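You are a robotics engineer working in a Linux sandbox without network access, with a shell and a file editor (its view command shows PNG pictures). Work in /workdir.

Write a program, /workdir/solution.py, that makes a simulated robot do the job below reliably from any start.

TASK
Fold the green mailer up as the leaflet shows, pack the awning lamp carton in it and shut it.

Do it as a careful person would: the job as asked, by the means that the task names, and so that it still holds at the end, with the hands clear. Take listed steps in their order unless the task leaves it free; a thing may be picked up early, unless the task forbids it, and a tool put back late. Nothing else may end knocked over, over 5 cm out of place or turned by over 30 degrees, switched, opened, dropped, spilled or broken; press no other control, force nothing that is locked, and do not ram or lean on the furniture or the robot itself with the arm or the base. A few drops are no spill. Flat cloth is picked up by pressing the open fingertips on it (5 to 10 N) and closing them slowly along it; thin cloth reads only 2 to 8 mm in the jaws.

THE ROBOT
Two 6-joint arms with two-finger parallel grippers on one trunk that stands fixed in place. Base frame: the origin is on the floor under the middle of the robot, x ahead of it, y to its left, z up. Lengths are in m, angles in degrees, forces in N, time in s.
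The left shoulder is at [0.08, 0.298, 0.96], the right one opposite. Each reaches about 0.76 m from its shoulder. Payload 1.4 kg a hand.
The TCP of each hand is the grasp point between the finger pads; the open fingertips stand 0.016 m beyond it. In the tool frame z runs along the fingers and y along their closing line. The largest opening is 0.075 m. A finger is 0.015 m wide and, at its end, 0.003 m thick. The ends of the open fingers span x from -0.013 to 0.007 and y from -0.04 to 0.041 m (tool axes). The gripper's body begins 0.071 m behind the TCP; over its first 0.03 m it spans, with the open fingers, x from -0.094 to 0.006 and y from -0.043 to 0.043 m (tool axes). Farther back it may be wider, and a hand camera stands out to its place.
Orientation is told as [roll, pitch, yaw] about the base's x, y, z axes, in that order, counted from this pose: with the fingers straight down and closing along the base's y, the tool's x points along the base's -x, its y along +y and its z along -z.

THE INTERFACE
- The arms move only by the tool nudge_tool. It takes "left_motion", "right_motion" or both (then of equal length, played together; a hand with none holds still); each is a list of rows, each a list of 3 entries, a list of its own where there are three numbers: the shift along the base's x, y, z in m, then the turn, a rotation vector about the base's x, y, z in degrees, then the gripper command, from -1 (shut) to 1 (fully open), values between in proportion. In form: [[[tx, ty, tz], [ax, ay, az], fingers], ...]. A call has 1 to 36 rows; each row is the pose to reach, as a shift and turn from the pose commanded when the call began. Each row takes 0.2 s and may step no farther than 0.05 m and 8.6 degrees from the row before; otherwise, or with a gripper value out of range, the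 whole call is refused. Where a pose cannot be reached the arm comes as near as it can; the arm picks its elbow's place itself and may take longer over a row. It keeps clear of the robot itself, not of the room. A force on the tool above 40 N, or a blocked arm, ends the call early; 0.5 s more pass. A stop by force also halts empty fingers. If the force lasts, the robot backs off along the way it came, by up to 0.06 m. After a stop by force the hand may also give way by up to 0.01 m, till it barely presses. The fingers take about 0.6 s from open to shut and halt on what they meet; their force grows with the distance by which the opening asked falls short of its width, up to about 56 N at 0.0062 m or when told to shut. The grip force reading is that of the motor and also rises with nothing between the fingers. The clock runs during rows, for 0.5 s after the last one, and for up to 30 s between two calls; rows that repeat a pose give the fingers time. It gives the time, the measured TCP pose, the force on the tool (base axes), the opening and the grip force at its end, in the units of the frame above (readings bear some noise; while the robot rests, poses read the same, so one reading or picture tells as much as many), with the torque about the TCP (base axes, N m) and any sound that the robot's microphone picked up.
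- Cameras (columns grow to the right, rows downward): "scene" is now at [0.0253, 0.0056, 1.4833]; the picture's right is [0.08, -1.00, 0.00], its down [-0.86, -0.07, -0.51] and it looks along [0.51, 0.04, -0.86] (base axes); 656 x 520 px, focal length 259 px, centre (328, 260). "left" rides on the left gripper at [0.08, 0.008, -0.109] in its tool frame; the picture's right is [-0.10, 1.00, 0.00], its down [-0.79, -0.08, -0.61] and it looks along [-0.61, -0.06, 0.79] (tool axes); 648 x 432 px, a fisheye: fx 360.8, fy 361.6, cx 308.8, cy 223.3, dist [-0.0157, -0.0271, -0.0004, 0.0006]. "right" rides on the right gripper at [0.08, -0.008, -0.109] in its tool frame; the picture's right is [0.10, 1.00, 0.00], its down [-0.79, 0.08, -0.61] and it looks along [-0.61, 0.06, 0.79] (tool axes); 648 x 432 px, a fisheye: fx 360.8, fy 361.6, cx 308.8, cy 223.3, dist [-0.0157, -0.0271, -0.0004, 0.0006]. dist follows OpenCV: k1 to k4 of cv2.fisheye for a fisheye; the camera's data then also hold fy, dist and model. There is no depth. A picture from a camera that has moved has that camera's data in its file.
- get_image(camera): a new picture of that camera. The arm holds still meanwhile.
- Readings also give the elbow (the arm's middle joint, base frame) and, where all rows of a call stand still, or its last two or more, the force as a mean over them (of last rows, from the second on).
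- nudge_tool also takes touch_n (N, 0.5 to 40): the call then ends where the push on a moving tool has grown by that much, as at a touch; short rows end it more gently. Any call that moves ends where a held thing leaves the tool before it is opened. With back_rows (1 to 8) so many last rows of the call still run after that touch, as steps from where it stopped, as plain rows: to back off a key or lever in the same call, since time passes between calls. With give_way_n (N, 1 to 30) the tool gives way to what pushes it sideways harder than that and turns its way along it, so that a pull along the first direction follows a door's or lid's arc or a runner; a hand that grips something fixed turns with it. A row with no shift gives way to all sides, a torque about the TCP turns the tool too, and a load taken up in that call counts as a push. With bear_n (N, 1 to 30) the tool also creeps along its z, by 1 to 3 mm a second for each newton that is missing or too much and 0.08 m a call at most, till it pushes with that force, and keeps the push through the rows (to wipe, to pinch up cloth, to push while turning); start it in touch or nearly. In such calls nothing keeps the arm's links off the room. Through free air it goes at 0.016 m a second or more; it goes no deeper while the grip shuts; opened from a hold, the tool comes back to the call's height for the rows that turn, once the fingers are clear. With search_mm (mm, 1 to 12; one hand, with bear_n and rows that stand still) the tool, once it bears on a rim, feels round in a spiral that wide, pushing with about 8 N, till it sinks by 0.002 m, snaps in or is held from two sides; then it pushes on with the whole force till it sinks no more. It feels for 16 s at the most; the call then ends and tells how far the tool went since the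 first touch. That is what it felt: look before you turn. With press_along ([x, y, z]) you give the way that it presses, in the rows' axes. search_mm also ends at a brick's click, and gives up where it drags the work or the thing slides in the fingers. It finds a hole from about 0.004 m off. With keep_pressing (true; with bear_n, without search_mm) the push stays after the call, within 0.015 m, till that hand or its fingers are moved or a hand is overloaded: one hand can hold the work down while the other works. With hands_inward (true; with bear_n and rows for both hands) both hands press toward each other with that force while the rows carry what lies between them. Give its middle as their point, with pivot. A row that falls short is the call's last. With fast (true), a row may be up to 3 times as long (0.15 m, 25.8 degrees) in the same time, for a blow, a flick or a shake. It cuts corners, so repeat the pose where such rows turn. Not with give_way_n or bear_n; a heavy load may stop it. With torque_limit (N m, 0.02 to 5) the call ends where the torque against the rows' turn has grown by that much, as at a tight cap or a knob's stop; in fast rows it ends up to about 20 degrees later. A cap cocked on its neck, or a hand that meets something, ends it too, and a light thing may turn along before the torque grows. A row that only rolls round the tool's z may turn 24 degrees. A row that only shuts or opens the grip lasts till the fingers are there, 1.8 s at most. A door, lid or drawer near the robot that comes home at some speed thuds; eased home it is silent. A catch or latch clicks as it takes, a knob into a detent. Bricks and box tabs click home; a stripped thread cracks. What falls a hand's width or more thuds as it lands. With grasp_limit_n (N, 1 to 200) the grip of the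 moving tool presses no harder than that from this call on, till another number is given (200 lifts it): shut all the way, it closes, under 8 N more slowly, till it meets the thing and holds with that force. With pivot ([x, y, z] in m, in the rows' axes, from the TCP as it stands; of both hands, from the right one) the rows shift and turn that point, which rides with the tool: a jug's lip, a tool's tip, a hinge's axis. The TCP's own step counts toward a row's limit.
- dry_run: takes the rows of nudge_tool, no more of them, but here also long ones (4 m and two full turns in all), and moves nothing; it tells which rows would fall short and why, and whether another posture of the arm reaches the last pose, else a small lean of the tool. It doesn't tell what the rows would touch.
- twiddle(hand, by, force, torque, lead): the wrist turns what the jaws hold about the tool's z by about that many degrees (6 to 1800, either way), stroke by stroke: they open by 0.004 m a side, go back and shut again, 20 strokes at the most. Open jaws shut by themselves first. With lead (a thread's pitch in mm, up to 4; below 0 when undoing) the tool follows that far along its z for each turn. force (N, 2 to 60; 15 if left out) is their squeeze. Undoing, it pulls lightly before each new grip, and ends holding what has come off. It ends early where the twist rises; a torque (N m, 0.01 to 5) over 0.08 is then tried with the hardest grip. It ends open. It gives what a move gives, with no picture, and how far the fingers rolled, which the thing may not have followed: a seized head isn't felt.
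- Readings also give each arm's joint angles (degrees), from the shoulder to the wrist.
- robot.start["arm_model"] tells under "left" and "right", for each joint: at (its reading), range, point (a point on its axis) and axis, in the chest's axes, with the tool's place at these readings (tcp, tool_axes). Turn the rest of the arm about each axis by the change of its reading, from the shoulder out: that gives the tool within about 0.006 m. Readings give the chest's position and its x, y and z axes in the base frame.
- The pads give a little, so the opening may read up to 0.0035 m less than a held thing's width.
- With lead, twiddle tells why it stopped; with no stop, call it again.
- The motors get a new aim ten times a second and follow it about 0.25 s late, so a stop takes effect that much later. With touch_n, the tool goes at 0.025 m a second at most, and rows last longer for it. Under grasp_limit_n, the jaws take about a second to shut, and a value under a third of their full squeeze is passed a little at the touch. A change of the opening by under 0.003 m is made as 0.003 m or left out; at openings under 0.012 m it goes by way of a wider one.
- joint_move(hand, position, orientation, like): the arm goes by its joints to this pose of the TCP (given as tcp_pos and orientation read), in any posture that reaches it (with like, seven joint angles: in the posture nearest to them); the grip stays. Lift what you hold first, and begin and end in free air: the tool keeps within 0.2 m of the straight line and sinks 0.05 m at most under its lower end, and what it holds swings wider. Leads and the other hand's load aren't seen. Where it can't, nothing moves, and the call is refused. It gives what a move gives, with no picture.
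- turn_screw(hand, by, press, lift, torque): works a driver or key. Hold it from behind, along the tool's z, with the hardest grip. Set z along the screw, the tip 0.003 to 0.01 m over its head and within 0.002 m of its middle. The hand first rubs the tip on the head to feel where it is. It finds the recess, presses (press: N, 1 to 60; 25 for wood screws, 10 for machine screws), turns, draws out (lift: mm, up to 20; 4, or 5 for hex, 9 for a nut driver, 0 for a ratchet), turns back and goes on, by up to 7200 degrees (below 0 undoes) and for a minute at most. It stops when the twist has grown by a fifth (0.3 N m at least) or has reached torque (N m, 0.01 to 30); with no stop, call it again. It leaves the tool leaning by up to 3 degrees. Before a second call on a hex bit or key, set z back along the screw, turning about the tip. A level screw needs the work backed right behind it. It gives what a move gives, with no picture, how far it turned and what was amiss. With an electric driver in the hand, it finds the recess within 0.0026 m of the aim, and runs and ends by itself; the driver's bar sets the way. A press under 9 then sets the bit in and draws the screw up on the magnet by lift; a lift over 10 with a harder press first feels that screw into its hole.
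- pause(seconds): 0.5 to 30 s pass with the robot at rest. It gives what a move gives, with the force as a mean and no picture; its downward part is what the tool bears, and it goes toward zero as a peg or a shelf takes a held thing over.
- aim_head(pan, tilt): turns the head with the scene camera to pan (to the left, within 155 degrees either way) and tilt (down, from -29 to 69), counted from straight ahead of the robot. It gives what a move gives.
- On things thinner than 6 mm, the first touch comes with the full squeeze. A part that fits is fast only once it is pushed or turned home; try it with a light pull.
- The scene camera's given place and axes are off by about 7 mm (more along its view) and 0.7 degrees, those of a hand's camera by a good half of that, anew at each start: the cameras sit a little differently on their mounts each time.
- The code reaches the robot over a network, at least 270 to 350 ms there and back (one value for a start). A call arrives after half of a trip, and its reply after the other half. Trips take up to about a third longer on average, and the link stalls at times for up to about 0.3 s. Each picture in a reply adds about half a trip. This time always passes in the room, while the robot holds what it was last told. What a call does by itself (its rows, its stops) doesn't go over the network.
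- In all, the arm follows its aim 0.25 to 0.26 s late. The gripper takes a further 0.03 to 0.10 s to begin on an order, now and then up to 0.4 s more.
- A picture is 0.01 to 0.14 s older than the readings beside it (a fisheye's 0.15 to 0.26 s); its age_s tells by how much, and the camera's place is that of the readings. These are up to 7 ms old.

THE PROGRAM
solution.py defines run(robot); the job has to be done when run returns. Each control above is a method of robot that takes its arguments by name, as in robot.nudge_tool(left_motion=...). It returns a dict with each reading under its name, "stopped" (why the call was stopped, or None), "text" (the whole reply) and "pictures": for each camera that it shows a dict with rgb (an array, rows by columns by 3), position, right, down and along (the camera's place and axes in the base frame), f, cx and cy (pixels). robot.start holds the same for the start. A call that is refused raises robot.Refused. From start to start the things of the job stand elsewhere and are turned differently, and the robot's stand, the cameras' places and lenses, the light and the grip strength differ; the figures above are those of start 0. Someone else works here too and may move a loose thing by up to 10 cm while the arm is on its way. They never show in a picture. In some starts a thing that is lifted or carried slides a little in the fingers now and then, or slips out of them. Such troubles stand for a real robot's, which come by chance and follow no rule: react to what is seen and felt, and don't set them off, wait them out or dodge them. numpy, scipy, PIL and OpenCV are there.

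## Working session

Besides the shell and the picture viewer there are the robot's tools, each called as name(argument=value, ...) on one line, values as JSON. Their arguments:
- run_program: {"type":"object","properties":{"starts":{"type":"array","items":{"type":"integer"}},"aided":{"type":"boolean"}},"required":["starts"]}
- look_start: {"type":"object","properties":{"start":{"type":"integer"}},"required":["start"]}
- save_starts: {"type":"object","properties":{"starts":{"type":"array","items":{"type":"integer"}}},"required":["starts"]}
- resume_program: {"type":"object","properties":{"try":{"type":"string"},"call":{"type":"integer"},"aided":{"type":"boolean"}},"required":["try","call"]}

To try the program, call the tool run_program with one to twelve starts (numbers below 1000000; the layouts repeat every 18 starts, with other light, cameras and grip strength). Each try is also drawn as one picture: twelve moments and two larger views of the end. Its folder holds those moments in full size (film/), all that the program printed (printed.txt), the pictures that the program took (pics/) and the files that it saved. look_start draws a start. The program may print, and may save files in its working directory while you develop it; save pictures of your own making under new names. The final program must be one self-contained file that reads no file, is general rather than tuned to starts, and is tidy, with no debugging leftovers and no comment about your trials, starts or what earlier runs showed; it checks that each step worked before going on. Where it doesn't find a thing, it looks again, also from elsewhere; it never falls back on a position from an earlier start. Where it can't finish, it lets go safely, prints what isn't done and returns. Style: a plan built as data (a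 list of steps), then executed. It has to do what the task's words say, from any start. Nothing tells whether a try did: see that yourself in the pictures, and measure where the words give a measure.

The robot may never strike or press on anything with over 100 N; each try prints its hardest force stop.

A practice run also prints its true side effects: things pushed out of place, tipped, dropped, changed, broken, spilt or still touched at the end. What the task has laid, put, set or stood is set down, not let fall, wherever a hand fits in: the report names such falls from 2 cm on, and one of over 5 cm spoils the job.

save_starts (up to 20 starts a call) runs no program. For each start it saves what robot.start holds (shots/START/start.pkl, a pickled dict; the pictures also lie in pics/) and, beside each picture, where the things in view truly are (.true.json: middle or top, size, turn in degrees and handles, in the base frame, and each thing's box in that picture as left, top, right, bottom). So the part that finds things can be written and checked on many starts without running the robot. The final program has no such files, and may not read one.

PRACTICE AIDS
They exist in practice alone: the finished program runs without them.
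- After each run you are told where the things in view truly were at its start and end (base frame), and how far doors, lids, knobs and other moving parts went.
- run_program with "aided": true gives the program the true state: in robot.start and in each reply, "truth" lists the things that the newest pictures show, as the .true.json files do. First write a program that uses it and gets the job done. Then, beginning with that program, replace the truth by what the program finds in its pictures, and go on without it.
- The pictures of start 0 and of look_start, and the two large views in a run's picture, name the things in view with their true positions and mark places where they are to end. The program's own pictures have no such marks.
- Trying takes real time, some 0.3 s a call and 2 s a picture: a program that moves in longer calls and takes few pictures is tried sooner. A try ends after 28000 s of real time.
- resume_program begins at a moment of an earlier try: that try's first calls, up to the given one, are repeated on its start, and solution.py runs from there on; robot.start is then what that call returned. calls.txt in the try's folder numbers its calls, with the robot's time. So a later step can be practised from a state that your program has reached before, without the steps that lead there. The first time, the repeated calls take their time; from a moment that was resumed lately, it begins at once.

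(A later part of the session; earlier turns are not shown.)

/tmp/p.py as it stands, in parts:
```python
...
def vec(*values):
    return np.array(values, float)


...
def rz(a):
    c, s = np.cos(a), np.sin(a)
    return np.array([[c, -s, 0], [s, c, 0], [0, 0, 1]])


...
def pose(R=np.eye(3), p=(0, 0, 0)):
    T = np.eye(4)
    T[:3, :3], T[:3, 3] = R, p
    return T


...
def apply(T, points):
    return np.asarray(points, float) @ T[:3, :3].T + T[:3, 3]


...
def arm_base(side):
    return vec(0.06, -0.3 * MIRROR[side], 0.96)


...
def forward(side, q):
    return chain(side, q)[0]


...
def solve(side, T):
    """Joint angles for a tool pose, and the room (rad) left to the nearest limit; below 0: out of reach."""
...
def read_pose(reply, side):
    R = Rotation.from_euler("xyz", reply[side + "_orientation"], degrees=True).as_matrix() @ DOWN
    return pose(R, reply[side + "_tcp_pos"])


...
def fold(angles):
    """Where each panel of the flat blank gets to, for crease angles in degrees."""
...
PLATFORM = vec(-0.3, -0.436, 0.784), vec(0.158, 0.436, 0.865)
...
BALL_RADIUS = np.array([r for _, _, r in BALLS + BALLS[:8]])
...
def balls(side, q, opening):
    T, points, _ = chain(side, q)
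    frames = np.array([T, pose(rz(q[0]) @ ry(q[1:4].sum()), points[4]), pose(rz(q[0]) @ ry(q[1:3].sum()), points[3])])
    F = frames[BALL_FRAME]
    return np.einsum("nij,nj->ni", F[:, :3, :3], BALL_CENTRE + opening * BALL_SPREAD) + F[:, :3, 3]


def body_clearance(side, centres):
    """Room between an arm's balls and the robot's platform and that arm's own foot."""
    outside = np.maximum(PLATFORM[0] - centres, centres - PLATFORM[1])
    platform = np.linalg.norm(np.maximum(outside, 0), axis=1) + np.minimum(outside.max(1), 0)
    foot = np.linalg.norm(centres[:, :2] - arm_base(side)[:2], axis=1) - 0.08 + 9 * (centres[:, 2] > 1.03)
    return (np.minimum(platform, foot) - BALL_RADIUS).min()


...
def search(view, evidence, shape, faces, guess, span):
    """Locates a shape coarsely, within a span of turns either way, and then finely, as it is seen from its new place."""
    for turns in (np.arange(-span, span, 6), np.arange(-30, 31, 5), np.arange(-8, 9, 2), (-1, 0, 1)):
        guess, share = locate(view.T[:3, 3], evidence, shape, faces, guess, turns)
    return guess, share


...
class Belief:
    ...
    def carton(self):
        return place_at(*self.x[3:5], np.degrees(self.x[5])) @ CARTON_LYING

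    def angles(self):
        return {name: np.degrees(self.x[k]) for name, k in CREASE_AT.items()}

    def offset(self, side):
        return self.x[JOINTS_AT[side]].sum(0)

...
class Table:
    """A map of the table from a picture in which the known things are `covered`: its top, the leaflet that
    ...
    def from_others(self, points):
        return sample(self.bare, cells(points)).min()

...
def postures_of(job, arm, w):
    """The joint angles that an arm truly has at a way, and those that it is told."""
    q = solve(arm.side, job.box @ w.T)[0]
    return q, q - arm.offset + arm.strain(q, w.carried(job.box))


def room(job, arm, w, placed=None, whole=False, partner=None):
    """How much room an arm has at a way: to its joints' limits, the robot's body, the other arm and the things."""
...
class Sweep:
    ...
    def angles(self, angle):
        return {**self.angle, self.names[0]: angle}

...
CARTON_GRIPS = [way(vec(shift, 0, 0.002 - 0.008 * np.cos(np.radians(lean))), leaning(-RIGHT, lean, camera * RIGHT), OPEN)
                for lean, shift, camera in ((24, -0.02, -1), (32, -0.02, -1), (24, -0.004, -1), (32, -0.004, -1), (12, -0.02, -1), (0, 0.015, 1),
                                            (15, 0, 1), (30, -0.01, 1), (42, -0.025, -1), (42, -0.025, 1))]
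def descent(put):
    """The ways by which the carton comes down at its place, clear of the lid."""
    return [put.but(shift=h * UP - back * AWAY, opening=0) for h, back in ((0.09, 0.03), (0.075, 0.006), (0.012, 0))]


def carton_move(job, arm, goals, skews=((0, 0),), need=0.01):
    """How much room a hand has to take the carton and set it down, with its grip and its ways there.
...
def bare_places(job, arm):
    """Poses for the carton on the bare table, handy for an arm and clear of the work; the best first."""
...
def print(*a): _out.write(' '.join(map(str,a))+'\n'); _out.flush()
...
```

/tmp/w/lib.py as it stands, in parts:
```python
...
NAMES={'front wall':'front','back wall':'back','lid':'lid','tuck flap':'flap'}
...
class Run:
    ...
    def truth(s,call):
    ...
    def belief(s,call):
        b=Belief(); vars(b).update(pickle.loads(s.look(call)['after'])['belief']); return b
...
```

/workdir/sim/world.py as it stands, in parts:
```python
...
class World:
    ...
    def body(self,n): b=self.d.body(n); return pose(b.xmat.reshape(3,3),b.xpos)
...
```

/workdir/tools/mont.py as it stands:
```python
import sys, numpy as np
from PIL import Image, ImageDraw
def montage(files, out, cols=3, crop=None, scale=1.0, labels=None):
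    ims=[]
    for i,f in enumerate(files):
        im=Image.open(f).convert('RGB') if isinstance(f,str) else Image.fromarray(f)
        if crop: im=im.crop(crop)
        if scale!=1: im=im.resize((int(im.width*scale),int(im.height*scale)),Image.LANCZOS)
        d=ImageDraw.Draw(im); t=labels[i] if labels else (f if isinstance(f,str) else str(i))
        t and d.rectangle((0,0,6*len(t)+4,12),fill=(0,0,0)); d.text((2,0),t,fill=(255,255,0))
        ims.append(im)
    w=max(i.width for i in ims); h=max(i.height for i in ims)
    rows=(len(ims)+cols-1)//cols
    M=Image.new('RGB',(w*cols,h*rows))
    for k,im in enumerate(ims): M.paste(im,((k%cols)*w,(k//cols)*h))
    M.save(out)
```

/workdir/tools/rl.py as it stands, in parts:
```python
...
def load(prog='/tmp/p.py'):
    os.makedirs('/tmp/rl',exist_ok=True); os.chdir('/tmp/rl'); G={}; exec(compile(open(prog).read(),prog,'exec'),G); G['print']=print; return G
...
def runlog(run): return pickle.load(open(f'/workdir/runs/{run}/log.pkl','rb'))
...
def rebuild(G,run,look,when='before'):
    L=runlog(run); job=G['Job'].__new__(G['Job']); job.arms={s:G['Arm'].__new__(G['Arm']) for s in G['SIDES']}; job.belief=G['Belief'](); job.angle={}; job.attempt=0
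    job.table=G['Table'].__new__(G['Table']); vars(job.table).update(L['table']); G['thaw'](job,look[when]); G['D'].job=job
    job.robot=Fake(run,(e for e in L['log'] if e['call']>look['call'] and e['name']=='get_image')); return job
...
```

```bash
cd /workdir; for d in runs/048_start* runs/046_start188 runs/046_start199 runs/045_start176; do grep -A2 "== drag . [a-z]* inner" $d/log.txt | grep pinched | sed "s|^|${d: -3} |" | cut -c1-120; done; grep -n "stiff\|spring\|0\.59" sim/*.py | head -20
```

```text
199   pinched [155] 315s @419,-129,-88 r[251,-8,21]w0 
199   pinched [163] 329s @420,-95,-89 r[221,-9,36]w3 RI=36 RT=7 back=34
200   pinched [177] 353s @378,133,-91 l[-232,-5,31]w3 LT=5 LI=24
202   pinched [168] 324s @379,146,-89 l[-228,-8,32]w3 LI=24 LT=5 back=35
203   pinched [169] 332s @296,131,-88 l[-221,7,33]w3 LT=5 LI=28
204   pinched [169] 338s @302,136,-89 l[-233,-10,37]w2 LT=9 LI=30 back=38
206   pinched [158] 318s @292,177,-83 l[-202,22,41]w2 LT=4 LI=48
207   pinched [156] 309s @304,130,-89 l[-223,-10,36]w3 LT=6 LI=30
208   pinched [169] 344s @314,158,-84 l[-225,0,33]w3 LT=4 LI=27
209   pinched [172] 332s @286,130,-85 l[-220,18,35]w3 LT=5 LI=30 back=35
211   pinched [156] 310s @350,141,-88 l[-218,-2,37]w3 LT=8 back=35 LI=29
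214   pinched [156] 317s @344,129,-91 l[-226,0,30]w4 LT=4 LI=26
188   pinched [158] 327s @295,169,-80 l[-215,19,31]w4 LT=5 LI=28
176   pinched [156] 315s @298,142,-88 l[-211,17,39]w2 LT=8 LI=38
sim/world.py:60:        self.K=np.array([LENGTH[n.split()[-1]]*(P.get('kk',1.4) if ' ' not in n else 1) for n in self.names])*P['k']; m.jnt_stiffness[self.jid]=self.K; m.dof_damping[da]=self.K*0.03; m.dof_frictionloss[da]=self.K*np.radians(P.get('band',5))
sim/world.py:84:        m.qpos_spring[self.qa]=self.set
sim/world.py:85:        for n,a in self.P.get('pin',{}).items(): i=self.names.index(n); m.qpos_spring[self.qa[i]]=np.radians(a); m.jnt_stiffness[self.jid[i]]=6
sim/world.py:88:            if not self.latched[s] and abs(a[0]-90)<self.P['click'] and abs(a.sum()-270)<self.P['click']*.7: self.latched[s]=True; m.jnt_stiffness[self.jid[ii]]=8; self.sound.append('click, click'); self.note(s+' click')
sim/world.py:89:            if self.latched[s]: m.qpos_spring[self.qa[ii]]=np.pi/2
sim/world.py:90:            if all(self.latched.values()): jj=[self.names.index(n) for n in ('front','back')]; m.qpos_spring[self.qa[jj]]=np.radians(89.5); m.jnt_stiffness[self.jid[jj]]=2.5
sim/world.py:112:    def snapshot(self): return copy.deepcopy(dict({k:getattr(self,k) for k in self.KEEP},qpos=self.d.qpos,stiff=self.m.jnt_stiffness,time=self.d.time))
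sim/world.py:115:        self.d.qpos[:]=S['qpos']; self.d.qvel[:]=0; self.m.jnt_stiffness[:]=S['stiff']; self.d.time=S['time']; mujoco.mj_forward(self.m,self.d); self.wait(0.2); self.start=self.reply(None); self.start['pictures']={}grep: runs/046_start199/log.txt: No such file or directory
```

```bash
cd /workdir; cat > /tmp/w/seq.py <<'E'
exec(open('/tmp/w/lib.py').read())
R=Run(sys.argv[1]); name=sys.argv[2]; inv={v:k for k,v in NAMES.items()}[name]
seq=[]
for c,e in sorted(R.log.items()):
    for t in e['r'].get('truth') or []:
        if t['name'][13:]==inv:
            v=round(t['now'])
            if not seq or abs(seq[-1][1]-v)>1: seq.append((c,v))
print(sys.argv[1],name,' '.join(f'{c}:{v}' for c,v in seq))
E
for r in 048_start202 046_start186 048_start200; do python3 /tmp/w/seq.py $r "left outer"; done;  python3 /tmp/w/seq.py 048_start206 "left inner"; python3 /tmp/w/seq.py 048_start206 "left top"; for r in 214 204 207; do for s in left right; do python3 /tmp/w/seq.py 048_start$r "$s front ear"; done; done; sed -n 76,86p sim/world.py | cut -c1-260
```

```text
048_start202 left outer 1:0 273:7 274:37 275:94 276:45 284:10 290:21 307:90
046_start186 left outer 1:0 274:7 275:38 276:94 277:45 285:12 291:23 307:90
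048_start200 left outer 1:0 282:8 283:39 284:95 285:46 293:15 299:26 315:88 316:90
048_start206 left inner 1:0 50:4 51:8 52:40 53:15 158:48 168:25 265:35 266:48 267:32 268:26 298:73 299:125 301:132 302:123 303:120 312:79 319:104 321:122 322:120 331:79 355:105 357:122 358:120 367:80 373:82 374:104 376:122 377:120 386:79 410:104 412:122 413:120 422:79 429:104 431:123 432:120 441:79
048_start206 left top 1:0 52:4 53:0 158:4 168:1 265:5 266:11 267:9 268:1 298:23 299:20 301:32 302:57 303:60 312:34 319:42 321:57 322:60 331:34 355:43 357:57 358:60 364:58 367:34 374:43 376:57 377:60 386:34 410:43 412:57 413:60 422:34 429:43 431:57 432:60 441:34
048_start214 left front ear 1:0 188:-15 189:-32 190:-38 191:-69 199:-40 250:-26 251:26 252:58 253:100 254:138 255:172 256:91 264:122 265:91
048_start214 right front ear 8:0 188:-15 189:-32 190:-38 191:-69 199:-40 216:-26 217:29 218:63 219:98 220:132 221:172 222:89 230:118 231:89 282:91
048_start204 left front ear 1:0 202:-15 203:-33 204:-39 205:-64 207:-67 213:-39 223:-37 232:-35 264:-24 265:29 266:59 267:99 268:140 269:172 270:91 278:125 279:91
048_start204 right front ear 5:0 202:-15 203:-33 204:-39 205:-64 207:-67 213:-39 227:-41 231:31 232:64 233:99 234:135 235:168 236:87 244:127 245:87 293:90
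048_start207 left front ear 1:0 189:-16 190:-36 191:-43 192:-60 193:-62 196:-64 200:-36 218:-34 251:-19 252:29 253:62 254:102 255:141 256:172 257:91 265:123 266:91
048_start207 right front ear 5:0 189:-16 190:-36 191:-43 192:-60 193:-62 196:-64 200:-36 217:-23 218:31 219:63 220:99 221:134 222:172 223:90 231:113 232:90
    def body(self,n): b=self.d.body(n); return pose(b.xmat.reshape(3,3),b.xpos)
    def q(self,s): t=self.d.qpos[self.aq[s]:self.aq[s]+6]; return t-self.off(s,t-self.dq[s])
    def opening(self,s): return float(self.d.qpos[self.aq[s]+6:self.aq[s]+8].sum())
    def angles(self): return dict(zip(self.names,np.degrees(self.d.qpos[self.qa])))
    def tick(self):
        m,d=self.m,self.d; th=d.qpos[self.qa]; y=np.radians(15); c=self.P['sett']; self.peak=np.maximum(self.peak,th)
        self.set=np.where(th>y,np.maximum(self.set,c*(th-y)),np.where(th<-y,np.minimum(self.set,c*(th+y)),self.set))
        back=np.radians(18); self.set=np.where(self.set>0,np.minimum(self.set,np.maximum(th+back,0)),np.maximum(self.set,np.minimum(th-back,0)))
        m.qpos_spring[self.qa]=self.set
        for n,a in self.P.get('pin',{}).items(): i=self.names.index(n); m.qpos_spring[self.qa[i]]=np.radians(a); m.jnt_stiffness[self.jid[i]]=6
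        for k,s in enumerate(SIDES):
```

```bash
cd /workdir; cat > /tmp/w/drags2.py <<'E'
exec(open('/tmp/w/lib.py').read())
import glob
out=[]
for d in sorted(glob.glob('/workdir/runs/04[68]_start*')):
    n=os.path.basename(d)
    R=Run(n)
    m=re.search(r'== drag (\w) (\w+) inner \[(\d+)\]',R.text)
    if not m: continue
    side=m[2]; c1=int(re.search(r'== raise_front \w \[(\d+)\]',R.text)[1])
    out.append(f"{n[-3:]}:{R.truth(c1)[1][side+' inner']:.0f}/{R.belief(c1).angles()[side+' inner']:.0f}")
print(*out)
E
python3 /tmp/w/drags2.py; cat /tmp/w/t_bit.py; python3 /tmp/w/t_bit.py 048_start202; grep -n "set_aside\|aside\|pack\|BODY\|SHORT\|STOP" runs/048_start202/log.txt | cut -c1-200
```

```text
180:14/14 181:13/13 183:17/16 185:16/14 186:14/10 187:14/10 188:17/17 189:15/9 190:13/13 192:16/17 195:14/15 197:12/14 199:21/17 200:13/13 202:13/13 203:15/16 204:15/11 206:25/21 207:17/17 208:16/17 209:17/17 211:14/13 212:19/15 214:15/15
exec(open('/tmp/w/lib.py').read())
import sys
R=Run(sys.argv[1]); last={}
for c in sorted(R.log):
    for t in R.log[c]['r'].get('truth') or []:
        if 'bit' in t['name'] or 'carton' in t['name']:
            v=(round(t['centre'][0]*1e3),round(t['centre'][1]*1e3),round(t['yaw']))
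            if t['name'] not in last or np.abs(np.subtract(v,last[t['name']])).max()>3: print(c,t['name'],v,t.get('size') if t['name'] not in last else ''); last[t['name']]=v
1 awning lamp carton (738, -245, -81) [0.13, 0.052, 0.032]
65 drill bit (565, -210, -7) [0.104, 0.006, 0.007]
408 awning lamp carton (666, -250, -81) 
414 awning lamp carton (608, -258, -67) 
414 drill bit (522, -218, -25) 
422 awning lamp carton (601, -260, -61) 
422 drill bit (515, -221, -33) 
423 awning lamp carton (309, -227, -10) 
426 awning lamp carton (320, -229, -9) 
436 awning lamp carton (325, -228, -9) 
437 awning lamp carton (338, 158, 56) 
438 awning lamp carton (335, 154, 56) 
440 awning lamp carton (370, 148, 56) 
460 awning lamp carton (357, 155, 53) 
461 awning lamp carton (352, 156, 52) 
254:STAGE 12 pack the carton
255:== pack r [403] 837s @378,147,-108  
256:      packing -0.242
257:      aside -0.118
260:== pack r [410] 850s @378,147,-108  
261:      packing -0.139
262:      aside 0.001
265:== pack r [416] 862s @378,147,-108  
266:      packing -0.004
267:      aside 0.011
271:   TEXT 426 right hand SHORT: row 11 (row 11: the arm would meet the robot's body; short by 0.006 m and 0.0 degrees)
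275:== pack r [429] 887s @378,147,-108  
276:      packing 0.005
282:  packed 0.6 [ 1. -9.] [443] 917s @375,148,-109  
298:The mailer is folded, packed and shut.
```

```bash
cd /workdir; for d in runs/04[4568]_start*; do n=$(basename $d); s=${n: -3}; echo "$n L$((s%18)) $(grep -h "^ *aside\|^ *packing" $d/log.txt | tr -s ' ' | tr '\n' ' ') | $(python3 /tmp/w/t_bit.py $n 2>/dev/null | awk '/bit/{b=b" "$4$5$6} /carton/&&!c{c=$5$6$7} END{print c, "bit", b}')"; done | sort -t L -k2 -n | cut -c5-200
```

```text
start144 L0  packing 0.006  | (582,-269,-59) bit  (515,-160,-7)
start180 L0  packing 0.005  | (582,-269,-59) bit  (515,-160,-7)
start145 L1  packing -0.004  aside 0.031  packing -0.004  | (488,-597,157) bit  (322,-407,-52)
start181 L1  packing -0.003  aside 0.029  packing -0.004  | (488,-597,157) bit  (322,-407,-52)
start199 L1  packing -0.003  aside 0.028  packing -0.003  packing -0.004  aside 0.022  packing -0.004  packing -0.004  packing -0.004  aside 0.026  packing -0.004  packing -0.004  aside 0.023  pac
start146 L2  aside 0.012  packing 0.002  | (614,-12,179) bit  (515,-110,-7)
start164 L2  aside 0.011  packing 0.004  | (614,-12,179) bit  (515,-110,-7)
start200 L2  aside 0.013  aside 0.011  packing 0.007  | (614,-12,179) bit  (515,-110,-7)
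start165 L3  aside 0.014  | (630,-25,-13) bit  (515,-160,-7)
start183 L3  aside 0.015  packing 0.007  | (630,-25,-13) bit  (515,-160,-7)
start166 L4  packing -0.245  aside -0.12  packing -0.138  aside 0.004  packing 0.001  aside 0.013  packing 0.003  | (738,-245,-81) bit  (565,-210,-7) (523,-220,-28) (518,-224,-36)
start202 L4  packing -0.242  aside -0.118  packing -0.139  aside 0.001  packing -0.004  aside 0.011  packing 0.005  | (738,-245,-81) bit  (565,-210,-7) (522,-218,-25) (515,-221,-33)
start149 L5  aside 0.032  packing 0.002  | (522,-92,15) bit  (415,-160,-7)
start185 L5  aside 0.032  packing 0.007  | (522,-92,15) bit  (415,-160,-7)
start203 L5  aside 0.032  packing 0.005  packing 0.005  | (522,-92,15) bit  (415,-160,-7)
start150 L6  aside 0.021  packing 0.004  | (536,-78,-94) bit  (415,-210,-7)
start186 L6  aside 0.022  packing 0.007  | (536,-78,-94) bit  (415,-210,-7)
start204 L6  aside 0.018  packing 0.008  | (536,-78,-94) bit  (415,-210,-7)
start151 L7  packing -0.159  aside -0.057  packing -0.093  aside 0.011  packing 0.003  | (774,-127,-43) bit  (465,-160,-7)
start187 L7  packing -0.161  aside -0.057  packing -0.095  aside 0.013  packing 0.007  aside 0.011  packing 0.007  | (774,-127,-43) bit  (465,-160,-7)
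start170 L8  | (669,-167,47) bit  (415,-60,-7)
start188 L8  | (669,-167,47) bit  (415,-60,-7) (431,-62,-8)
start206 L8  | (669,-167,47) bit  (415,-60,-7)
start171 L9  packing 0.002  | (645,-240,-47) bit  (415,-160,-7)
start189 L9  packing 0.002  | (645,-240,-47) bit  (415,-160,-7)
start207 L9  packing 0.003  | (645,-240,-47) bit  (415,-160,-7)
start154 L10  aside 0.026  | (519,36,37) bit  (415,-60,-7)
start172 L10  aside 0.012  packing 0.002  | (519,36,37) bit  (415,-60,-7)
start190 L10  aside 0.025  packing 0.007  | (519,36,37) bit  (415,-60,-7)
start208 L10  aside 0.026  packing 0.007  | (519,36,37) bit  (415,-60,-7)
start155 L11  aside 0.031  packing 0.004  | (482,-116,-83) bit  (415,-210,-7)
start173 L11  aside 0.03  packing 0.005  | (482,-116,-83) bit  (415,-210,-7)
start209 L11  aside 0.026  packing 0.005  | (482,-116,-83) bit  (415,-210,-7)
start156 L12  aside 0.013  aside 0.029  packing 0.005  | (543,39,-152) bit  (465,-60,-7)
start192 L12  aside 0.013  packing 0.005  | (543,39,-152) bit  (465,-60,-7)
start157 L13  packing -0.051  aside 0.013  packing 0.002  | (704,-133,59) bit  (465,-110,-7)
start175 L13  packing -0.048  aside 0.015  packing 0.002  | (704,-133,59) bit  (465,-110,-7)
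start211 L13  packing -0.054  aside 0.01  packing 0.005  | (704,-133,59) bit  (465,-110,-7)
start158 L14  packing 0.002  packing -0.003  packing -0.027  aside -0.025  packing -0.022  aside -0.021  packing -0.023  packing -0.037  aside -0.017  packing -0.04  aside -0.017  packing -0.041  
start176 L14  packing 0.002  | (602,-141,173) bit  (415,-110,-7)
start212 L14  packing 0.004  | (602,-141,173) bit  (415,-110,-7)
start177 L15  packing -0.188  aside -0.061  packing -0.093  aside 0.011  packing 0.002  aside 0.019  packing 0.002  | (728,-151,116) bit  (515,-210,-7)
start195 L15  packing -0.189  aside -0.061  packing -0.092  aside 0.011  packing 0.001  aside 0.013  packing 0.005  | (728,-151,116) bit  (515,-210,-7)
start160 L16  packing 0.002  packing -0.287  aside 0.016  packing -0.289  aside 0.028  packing -0.289  aside 0.028  packing -0.289  aside 0.028  packing -0.014  aside 0.028  packing -0.02  aside 0
start178 L16  packing 0.006  | (633,-252,-169) bit  (465,-210,-7)
start214 L16  packing 0.005  | (633,-252,-169) bit  (465,-210,-7)
start179 L17  aside 0.009  aside 0.012  aside 0.016  packing 0.002  | (653,-22,143) bit  (515,-60,-7)
start197 L17  aside 0.008  aside 0.022  packing 0.007  | (653,-22,143) bit  (515,-60,-7) (525,-51,-24) (518,-64,-22) (527,-65,-24) (532,-65,-26)
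```

```bash
cd /workdir; cat > /tmp/w/t_bare.py <<'E'
exec(open('/tmp/w/lib.py').read())
import glob
for d in sorted(glob.glob('/workdir/runs/04[568]_start*'),key=lambda d:int(d[-3:])%18):
    n=os.path.basename(d); R=Run(n)
    bit=next(t for c in sorted(R.log) for t in R.log[c]['r'].get('truth') or [] if 'bit' in t['name'])
    t=Table.__new__(Table); tb=R.P['table']; vars(t).update(tb if isinstance(tb,dict) else pickle.loads(tb))
    l=R.P['looks'][1]; G=R.belief(l['call']).carton()[:3,3]-R.truth(l['call'])[2][:3,3]
    B=pose(rz(np.radians(bit['yaw'])),bit['centre'])
    print(n[-3:],'L',int(n[-3:])%18,(G[:2]*1e3).round(),[round(t.from_others(apply(B,vec(x,y,0)[None])+G*(1,1,0))*1e3) for x,y in ((-.052,0),(0,0),(.052,0),(.082,0),(0,.03),(0,-.03))], (t.bare<0.0081).sum())
E
python3 /tmp/w/t_bare.py; cat /tmp/w/t_pack.py; grep -n "" runs/046_start197/log.txt | sed -n 4,24p | cut -c1-160; python3 /tmp/w/t_bit.py 046_start197
```

```text
180 L 0 [  1. -18.] [8, 8, 8, 32, 20, 28] 486
181 L 1 [-10.   0.] [8, 8, 8, 36, 24, 32] 103
199 L 1 [-9.  3.] [8, 8, 8, 34, 23, 30] 186
200 L 2 [5. 3.] [8, 8, 8, 34, 25, 24] 441
164 L 2 [1. 3.] [8, 8, 8, 35, 25, 25] 513
183 L 3 [1. 6.] [8, 8, 8, 31, 25, 24] 442
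165 L 3 [3. 4.] [8, 8, 8, 33, 26, 23] 488
166 L 4 [3. 4.] [8, 8, 8, 31, 29, 23] 353
202 L 4 [-2.  5.] [8, 8, 8, 33, 24, 23] 449
203 L 5 [-2.  1.] [8, 8, 8, 37, 24, 26] 578
185 L 5 [-1. -0.] [8, 8, 8, 34, 25, 23] 450
186 L 6 [3. 6.] [8, 8, 8, 36, 29, 26] 413
204 L 6 [ 9. 10.] [8, 8, 8, 37, 28, 22] 432
187 L 7 [-1.  1.] [8, 8, 8, 34, 28, 21] 576
170 L 8 [-8. -7.] [8, 8, 10, 35, 21, 29] 614
206 L 8 [ -8. -14.] [10, 10, 12, 39, 20, 36] 557
188 L 8 [-7. -5.] [8, 8, 8, 33, 22, 29] 644
171 L 9 [0. 7.] [8, 8, 10, 38, 27, 21] 530
189 L 9 [-9.  7.] [8, 8, 8, 34, 26, 24] 551
207 L 9 [-3.  6.] [8, 8, 8, 35, 28, 21] 591
172 L 10 [ 226. -243.] [269, 296, 325, 348, 269, 323] 700
190 L 10 [ 4. -0.] [8, 8, 8, 35, 27, 23] 686
208 L 10 [3. 1.] [8, 8, 8, 36, 27, 22] 569
209 L 11 [12. -2.] [8, 8, 10, 38, 27, 25] 326
173 L 11 [13. -4.] [8, 8, 8, 37, 26, 26] 376
192 L 12 [10.  3.] [8, 8, 8, 34, 25, 24] 592
175 L 13 [-3. -3.] [8, 8, 8, 36, 24, 25] 577
211 L 13 [-4. -3.] [8, 8, 10, 37, 24, 25] 594
212 L 14 [ 3. -3.] [8, 8, 8, 35, 20, 30] 706
176 L 14 [ 5. -3.] [20, 8, 13, 41, 21, 29] 351
177 L 15 [-15.   7.] [8, 8, 8, 30, 24, 25] 408
195 L 15 [-11.   4.] [8, 8, 8, 33, 26, 23] 520
178 L 16 [ 8. -4.] [8, 8, 8, 38, 23, 30] 393
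214 L 16 [ 6. -2.] [8, 8, 10, 37, 24, 29] 378
179 L 17 [5. 5.] [8, 8, 8, 34, 27, 22] 535
197 L 17 [7. 5.] [8, 8, 8, 32, 27, 22] 586
import sys,glob,time; sys.path.insert(0,'/workdir/tools')
from rl import *
res={}
for prog in ('/tmp/p_old.py','/tmp/p.py'):
    G=load(prog); G['trace']=lambda *a:None
    for d in sorted(glob.glob('/workdir/runs/045_start*')):
        run_=d.split('/')[-1]; L=runlog(run_); txt=open(d+'/log.txt').read()
        import re
        for m in re.finditer(r'== (pack|set_aside) (\w) \[(\d+)\]',txt):
            c=int(m[3])
            if c not in L['states']: continue
            job=rebuild(G,run_,dict(before=L['states'][c][1],call=c)); arm=job.arms['left' if m[2]=='l' else 'right']; t=time.time()
            if m[1]=='pack':
                places=[G['pose'](G['rz'](-G['MIRROR'][arm.side]*np.radians(tu)),(0,v,0.003))@G['CARTON_LYING'] for tu,v in ((0,-0.004),(0,-0.012),(9,-0.009),(17,-0.005))]
                f=G['carton_move'](job,arm,[job.box@T for T in places],need=0.008)
            else: f=G['carton_move'](job,arm,G['bare_places'](job,arm),[(0,0),*[(a,b) for a in (0,-12,12) for b in (-15,15)]])
            res.setdefault((run_[-3:],m[1],c),[]).append(f"{f[0]*1e3:.0f}mm g{G['CARTON_GRIPS'].index(f[1])} {time.time()-t:.1f}s")
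for k,v in res.items(): print(k,v)
4:STAGE 0 lay the blank out and start its side panels
5:== set_aside r [10] 18s @394,292,-61  
6:      aside 0.008
7:    look 12 r [424,175] box[0,5]+0 carton[0,-2]+1  
8:    look 15 r [409,170] box[0,5]+0 carton[-1,-2]+0  
9:== set_aside r [17] 36s @394,292,-61  
10:      aside 0.022
11:    look 18 r [420,201] box[0,5]+0 carton[-1,-1]+0  
12:  taken [22] 51s @394,292,-61 r[382,1,15]w62 
13:    look 24 r [341,143] box[1,5]+0  
14:  set [27] 65s @394,292,-61 r[436,-297,14]w51 
15:    look 28 r [418,280] box[0,6]+0 carton[-4,0]+0  
16:== park r [30] 67s @394,292,-61  
17:== pry l left back ear [31] 72s @394,292,-61  
18:    look 32 l [437,149] box[-2,5]+0 carton[-3,0]+0  
19:    look 35 l [427,121] box[-2,5]+0 carton[-3,0]+0  
20:  landed [38] 82s @394,292,-61 l[-137,98,2]w75 
21:  caught 11 38 0 [40] 85s @394,293,-61 l[-139,97,5]w61 LBE=6
22:  tilted [41] 88s @394,293,-61 l[-129,95,21]w58 LBE=40
23:    look 42 l [427,154] box[-3,4]+1 carton[-2,0]+0  
24:== drag l left back ear [44] 90s @394,293,-61  LBE=15
1 awning lamp carton (653, -22, 143) [0.13, 0.052, 0.032]
1 drill bit (515, -60, -7) [0.104, 0.006, 0.007]
15 awning lamp carton (589, -53, 146) 
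22 awning lamp carton (595, -50, 156) 
22 drill bit (525, -51, -24) 
23 awning lamp carton (584, -55, 163) 
23 drill bit (518, -64, -22) 
24 awning lamp carton (337, -244, 180) 
25 awning lamp carton (337, -244, -180) 
27 awning lamp carton (356, -239, 178) 
225 drill bit (527, -65, -24) 
235 drill bit (532, -65, -26) 
409 awning lamp carton (362, -239, 177) 
410 awning lamp carton (330, 148, -125) 
413 awning lamp carton (361, 141, -125) 
432 awning lamp carton (350, 147, -128) 
433 awning lamp carton (343, 149, -128) 
```

```bash
cd /workdir; sed -n 4,30p runs/045_start179/log.txt | cut -c1-170; python3 /tmp/w/t_bit.py 045_start179 | head -12; grep -n "CARTON_POINTS =\|CARTON_SIZE =\|^CELL\|WORKING\|BALL_RADIUS" src/model.py src/body.py src/sight.py | cut -c1-220; cat src/body.py; sed -n 262,282p runs/048_start202/log.txt | cut -c1-220
```

```text
STAGE 0 lay the blank out and start its side panels
== set_aside r [10] 18s @394,292,-61  
      aside 0.009
    look 11 r [395,142] box[-1,4]+0 carton[-1,-2]+1  
  taken [15] 34s @394,292,-61 r[381,70,18]w59 
   TEXT 16 stopped in row 9 (right hand): the held thing left the tool
carry: the right hand was stopped
carry: the jaws are empty
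carry: the jaws are empty
set_aside: the carton has slipped from the jaws
    look 17 r [400,152] box[0,3]+0 carton[-3,6]+1  
== set_aside r [19] 42s @394,292,-61  
      aside 0.012
    look 20 r [415,149] box[-1,4]+0 carton[-2,-1]+1  
  taken [24] 52s @394,292,-61 r[385,63,26]w56 
    look 26 r [339,123] box[-1,4]+0  
   TEXT 29 stopped in row 6 (right hand): the force on the tool passed its limit at 62 N (the readings are from after the stop) (hand on the robot's body)
  set [29] 65s @394,292,-61 r[422,-317,62]w55 
    look 31 r [339,107] box[-1,4]+0  
   TEXT 34 right hand SHORT: row 3 (row 3: the arm would meet the robot's body; short by 0.007 m and 1.0 degrees)
   TEXT 35 stopped in row 3 (right hand): the force on the tool passed its limit at 48 N (the readings are from after the stop) (hand on the robot's body)
  set [35] 74s @394,292,-61 r[423,-319,68]w55 
  set [38] 86s @394,292,-61 r[386,56,31]w55 
    look 39 r [424,160] box[-1,4]+0 carton[-3,-2]+1  
== set_aside r [41] 88s @394,292,-61  
      aside 0.016
    look 42 r [424,140] box[-1,4]+0 carton[-2,-2]+1  
1 awning lamp carton (653, -22, 143) [0.13, 0.052, 0.032]
1 drill bit (515, -60, -7) [0.104, 0.006, 0.007]
15 awning lamp carton (653, -26, 147) 
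16 awning lamp carton (646, -27, 151) 
25 awning lamp carton (632, -39, 153) 
26 awning lamp carton (330, -251, 168) 
29 awning lamp carton (330, -241, 171) 
30 awning lamp carton (325, -244, 171) 
31 awning lamp carton (321, -259, 167) 
34 awning lamp carton (329, -251, 168) 
35 awning lamp carton (327, -245, 170) 
36 awning lamp carton (320, -247, 170) 
src/model.py:128:CARTON_SIZE = vec(0.13, 0.052, 0.032)
src/model.py:130:CARTON_POINTS = np.array([(x, y, z) for x in (-1, -0.5, 0, 0.5, 1) for y in (-1, 1) for z in (-1, 1)]) * CARTON_SIZE / 2
src/body.py:17:BALL_RADIUS = np.array([r for _, _, r in BALLS + BALLS[:8]])
src/body.py:19:WORKING = np.where(BALL_SPREAD[:, 1] == 0, 0, np.where(BALL_CENTRE[:, 2] < -0.03, 0.006, 1))
src/body.py:34:    return (np.minimum(platform, foot) - BALL_RADIUS).min()
src/body.py:38:    return (np.linalg.norm(a[:, None] - b, axis=2) - BALL_RADIUS[:, None] - BALL_RADIUS).min()
src/sight.py:38:CELL, MAP_CORNER, MAP_SIZE = 0.005, vec(-0.1, -1.0), (320, 400)


# An arm as balls: (frame, centre, radius). Frames: finger (y from the pad's face), tool, wrist link, forearm.
BALLS = [("finger", (0, 0.001, 0.012), 0.007), ("finger", (-0.002, 0.003, -0.009), 0.011),
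         ("finger", (-0.034, 0.012, -0.036), 0.012), ("finger", (-0.087, 0.017, -0.062), 0.012),
         ("finger", (0, 0.016, -0.053), 0.012), ("finger", (-0.06, 0.014, -0.05), 0.012),
         ("finger", (-0.016, 0.007, -0.02), 0.01), ("finger", (0, 0.008, -0.032), 0.011), ("tool", (-0.003, 0.036, -0.075), 0.012),
         ("tool", (-0.003, -0.036, -0.075), 0.012), ("tool", (-0.085, 0.036, -0.08), 0.012),
         ("tool", (-0.085, -0.036, -0.08), 0.012), ("tool", (-0.044, 0, -0.112), 0.033),
         ("tool", (-0.044, 0, -0.168), 0.036), ("tool", (-0.09, 0, -0.102), 0.016), ("tool", (0.012, 0, -0.116), 0.013),
         ("tool", (0.05, 0, -0.116), 0.013), ("tool", (0.089, 0, -0.12), 0.021), ("wrist", (0.074, 0, 0), 0.036),
         ("wrist", (0.071, 0, 0.025), 0.034), ("wrist", (0.005, 0, 0.072), 0.053), ("forearm", (-0.06, 0, -0.023), 0.035),
         ("forearm", (-0.13, 0, -0.035), 0.038), ("forearm", (-0.2, 0, -0.05), 0.04)]
PLATFORM = vec(-0.3, -0.436, 0.784), vec(0.158, 0.436, 0.865)
BALL_FRAME = np.array([{"wrist": 1, "forearm": 2}.get(f, 0) for f, _, _ in BALLS] + [0] * 8)
BALL_CENTRE = np.array([c for _, c, _ in BALLS] + [vec(*c) * (1, -1, 1) for _, c, _ in BALLS[:8]])
BALL_RADIUS = np.array([r for _, _, r in BALLS + BALLS[:8]])
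BALL_SPREAD = np.outer([0.5] * 8 + [0] * (len(BALLS) - 8) + [-0.5] * 8, vec(0, 1, 0))
WORKING = np.where(BALL_SPREAD[:, 1] == 0, 0, np.where(BALL_CENTRE[:, 2] < -0.03, 0.006, 1))


def balls(side, q, opening):
    T, points, _ = chain(side, q)
    frames = np.array([T, pose(rz(q[0]) @ ry(q[1:4].sum()), points[4]), pose(rz(q[0]) @ ry(q[1:3].sum()), points[3])])
    F = frames[BALL_FRAME]
    return np.einsum("nij,nj->ni", F[:, :3, :3], BALL_CENTRE + opening * BALL_SPREAD) + F[:, :3, 3]


def body_clearance(side, centres):
    """Room between an arm's balls and the robot's platform and that arm's own foot."""
    outside = np.maximum(PLATFORM[0] - centres, centres - PLATFORM[1])
    platform = np.linalg.norm(np.maximum(outside, 0), axis=1) + np.minimum(outside.max(1), 0)
    foot = np.linalg.norm(centres[:, :2] - arm_base(side)[:2], axis=1) - 0.08 + 9 * (centres[:, 2] > 1.03)
    return (np.minimum(platform, foot) - BALL_RADIUS).min()


def arm_clearance(a, b):
    return (np.linalg.norm(a[:, None] - b, axis=2) - BALL_RADIUS[:, None] - BALL_RADIUS).min()
      aside 0.001
    look 411 r [627,157] box[0,-5]+1 carton[-3,-2]+1 RT:93/85 
    look 414 r [604,156] box[0,-5]+1 carton[-3,-1]+0 RT:93/85 
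== pack r [416] 862s @378,147,-108  
      packing -0.004
      aside 0.011
    look 417 r [605,147] box[0,-5]+1 carton[-3,0]-0 RT:93/85 
  taken [421] 873s @378,147,-108 r[293,328,12]w57 
    look 423 r [471,245] box[0,-5]+1 RT:93/85 
   TEXT 426 right hand SHORT: row 11 (row 11: the arm would meet the robot's body; short by 0.006 m and 0.0 degrees)
  set [426] 886s @378,147,-108 r[377,44,21]w55 
   TEXT 427 stopped in row 3 (right hand): the force on the tool passed its limit at 47 N (the readings are from after the stop) (hand on the robot's body)
    look 427 r [499,268] box[0,-5]+1 carton[0,1]+0 RT:93/85 
== pack r [429] 887s @378,147,-108  
      packing 0.005
  renewed True [431] 892s @378,147,-108 r[376,59,70]w75 
    look 431 r [542,215] box[0,-5]+1 carton[-1,1]-0 RT:93/85 
  taken [435] 898s @378,147,-108 r[376,57,8]w51 
    look 437 r [234,24] box[-1,-5]+1 RT:93/85 
  set [440] 911s @378,147,-108 r[9,-13,13]w51 
  packed 0.6 [ 1. -9.] [443] 917s @375,148,-109  
```

```bash
cd /workdir; cat > /tmp/w/t_body.py <<'E'
exec(open('/tmp/w/lib.py').read())
import glob
def near(side,q,o):
    c=balls(side,q,o); outside=np.maximum(PLATFORM[0]-c,c-PLATFORM[1]); pl=np.linalg.norm(np.maximum(outside,0),axis=1)+np.minimum(outside.max(1),0)-BALL_RADIUS
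    ft=np.linalg.norm(c[:,:2]-arm_base(side)[:2],axis=1)-0.08+9*(c[:,2]>1.03)-BALL_RADIUS
    i=pl.argmin(); j=ft.argmin(); return f"plat {pl[i]*1e3:.0f} b{i} {(c[i]*1e3).round().astype(int)} foot {ft[j]*1e3:.0f} b{j}"
for d in sorted(glob.glob('/workdir/runs/04[568]_start*')):
    n=os.path.basename(d); R=Run(n)
    for m in re.finditer(r"TEXT (\d+) (.*robot's body.*)",R.text):
        c=int(m[1]); side='right' if 'right hand' in m[2] else 'left'; r=R.log[c]['r']
        step=re.findall(r'== (\w+)',R.text[:m.start()])[-1]
        q=solve(side,read_pose(r,side))[0]; o=r[side+'_opening']
        print(n[-3:],c,step,side[0],re.search(r'\d+ N|short by \S+',m[2])[0],'read:',near(side,q,o),'| true',near(side,q+R.belief(c).offset(side),o)[:12])
E
python3 /tmp/w/t_body.py
```

```text
179 29 set_aside r 62 N read: plat -11 b17 [ 168 -243  865] foot 21 b17 | true plat -7 b17 
179 34 set_aside r short by 0.007 read: plat -17 b17 [ 162 -243  866] foot 16 b17 | true plat -10 b17
179 35 set_aside r 48 N read: plat -16 b17 [ 163 -244  866] foot 16 b17 | true plat -10 b17
181 406 pack r short by 0.007 read: plat 5 b17 [ 184 -398  840] foot 41 b20 | true plat -1 b17 
199 410 pack r short by 0.012 read: plat 7 b17 [ 186 -402  851] foot 61 b17 | true plat 1 b17 [
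199 411 pack r short by 0.017 read: plat 7 b17 [ 186 -403  851] foot 62 b17 | true plat 2 b17 [
199 431 pack r short by 0.012 read: plat 7 b17 [ 186 -401  844] foot 42 b20 | true plat 1 b17 [
199 432 pack r short by 0.018 read: plat 7 b17 [ 186 -401  844] foot 42 b20 | true plat 2 b17 [
199 439 pack r short by 0.017 read: plat 9 b17 [ 188 -402  855] foot 63 b17 | true plat 2 b17 [
199 440 pack r short by 0.016 read: plat 9 b17 [ 188 -402  855] foot 62 b17 | true plat 3 b17 [
199 468 pack r short by 0.015 read: plat 7 b17 [ 186 -403  852] foot 62 b17 | true plat 2 b17 [
199 469 pack r short by 0.018 read: plat 7 b17 [ 186 -403  852] foot 62 b17 | true plat 1 b17 [
199 489 pack r short by 0.006 read: plat 6 b17 [ 185 -399  838] foot 41 b20 | true plat -0 b17 
202 426 pack r short by 0.006 read: plat -4 b17 [ 175 -231  860] foot 33 b17 | true plat -5 b17 
202 427 pack r 47 N read: plat -4 b17 [ 175 -231  860] foot 33 b17 | true plat -4 b17 
212 144 raise_back l short by 0.003 read: plat -3 b17 [176 270 815] foot 19 b17 | true plat 8 b17 [
212 145 raise_back l short by 0.004 read: plat -3 b17 [176 270 815] foot 19 b17 | true plat 8 b17 [
```

```bash
cd /workdir; cat > /tmp/w/t_b2.py <<'E'
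import sys,glob,time; sys.path.insert(0,'/workdir/tools')
from rl import *
G=load('/tmp/p.py'); G['trace']=lambda *a:None; globals().update({k:v for k,v in G.items() if k not in globals()})
np.set_printoptions(precision=0,suppress=True,linewidth=170)
run_,c=sys.argv[1],int(sys.argv[2]); L=runlog(run_); log={e['call']:e for e in L['log']}
job=rebuild(G,run_,dict(before=L['states'][c][1],call=c)); arm=job.arms['right']
f,grip,take,put=carton_move(job,arm,bare_places(job,arm),[(0,0),*[(a,b) for a in (0,-12,12) for b in (-15,15)]])
print(f,CARTON_GRIPS.index(grip),(job.box@put.T)[:3,3]*1e3,(job.box@put.T)[:3,2]*100,'offset',np.degrees(arm.offset)*10)
for w in descent(put)+[put]:
    q,told=postures_of(job,arm,w); print((job.box@w.T)[:3,3]*1e3,balls('right',told,.05)[17]*1e3,round(body_clearance('right',balls('right',told,.05))*1e3), round(room(job,arm,w,fold(job.angle))*1e3))
for k in range(c+5,c+13):
    r=log[k]['r']
    if 'right_opening' in r:
        q=solve('right',read_pose(r,'right'))[0]; print(k,log[k]['name'],forward('right',q+arm.offset)[:3,3]*1e3,forward('right',q+arm.offset)[:3,2]*100,balls('right',q,.05)[17]*1e3,np.array(r['right_wrist_force']))
E
python3 /tmp/w/t_b2.py 048_start202 416
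```

```text
Traceback (most recent call last):
  File "/tmp/w/t_b2.py", line 6, in <module>
    job=rebuild(G,run_,dict(before=L['states'][c][1],call=c)); arm=job.arms['right']
                                   ~~~~~~~~~~~^^^
KeyError: 416
```

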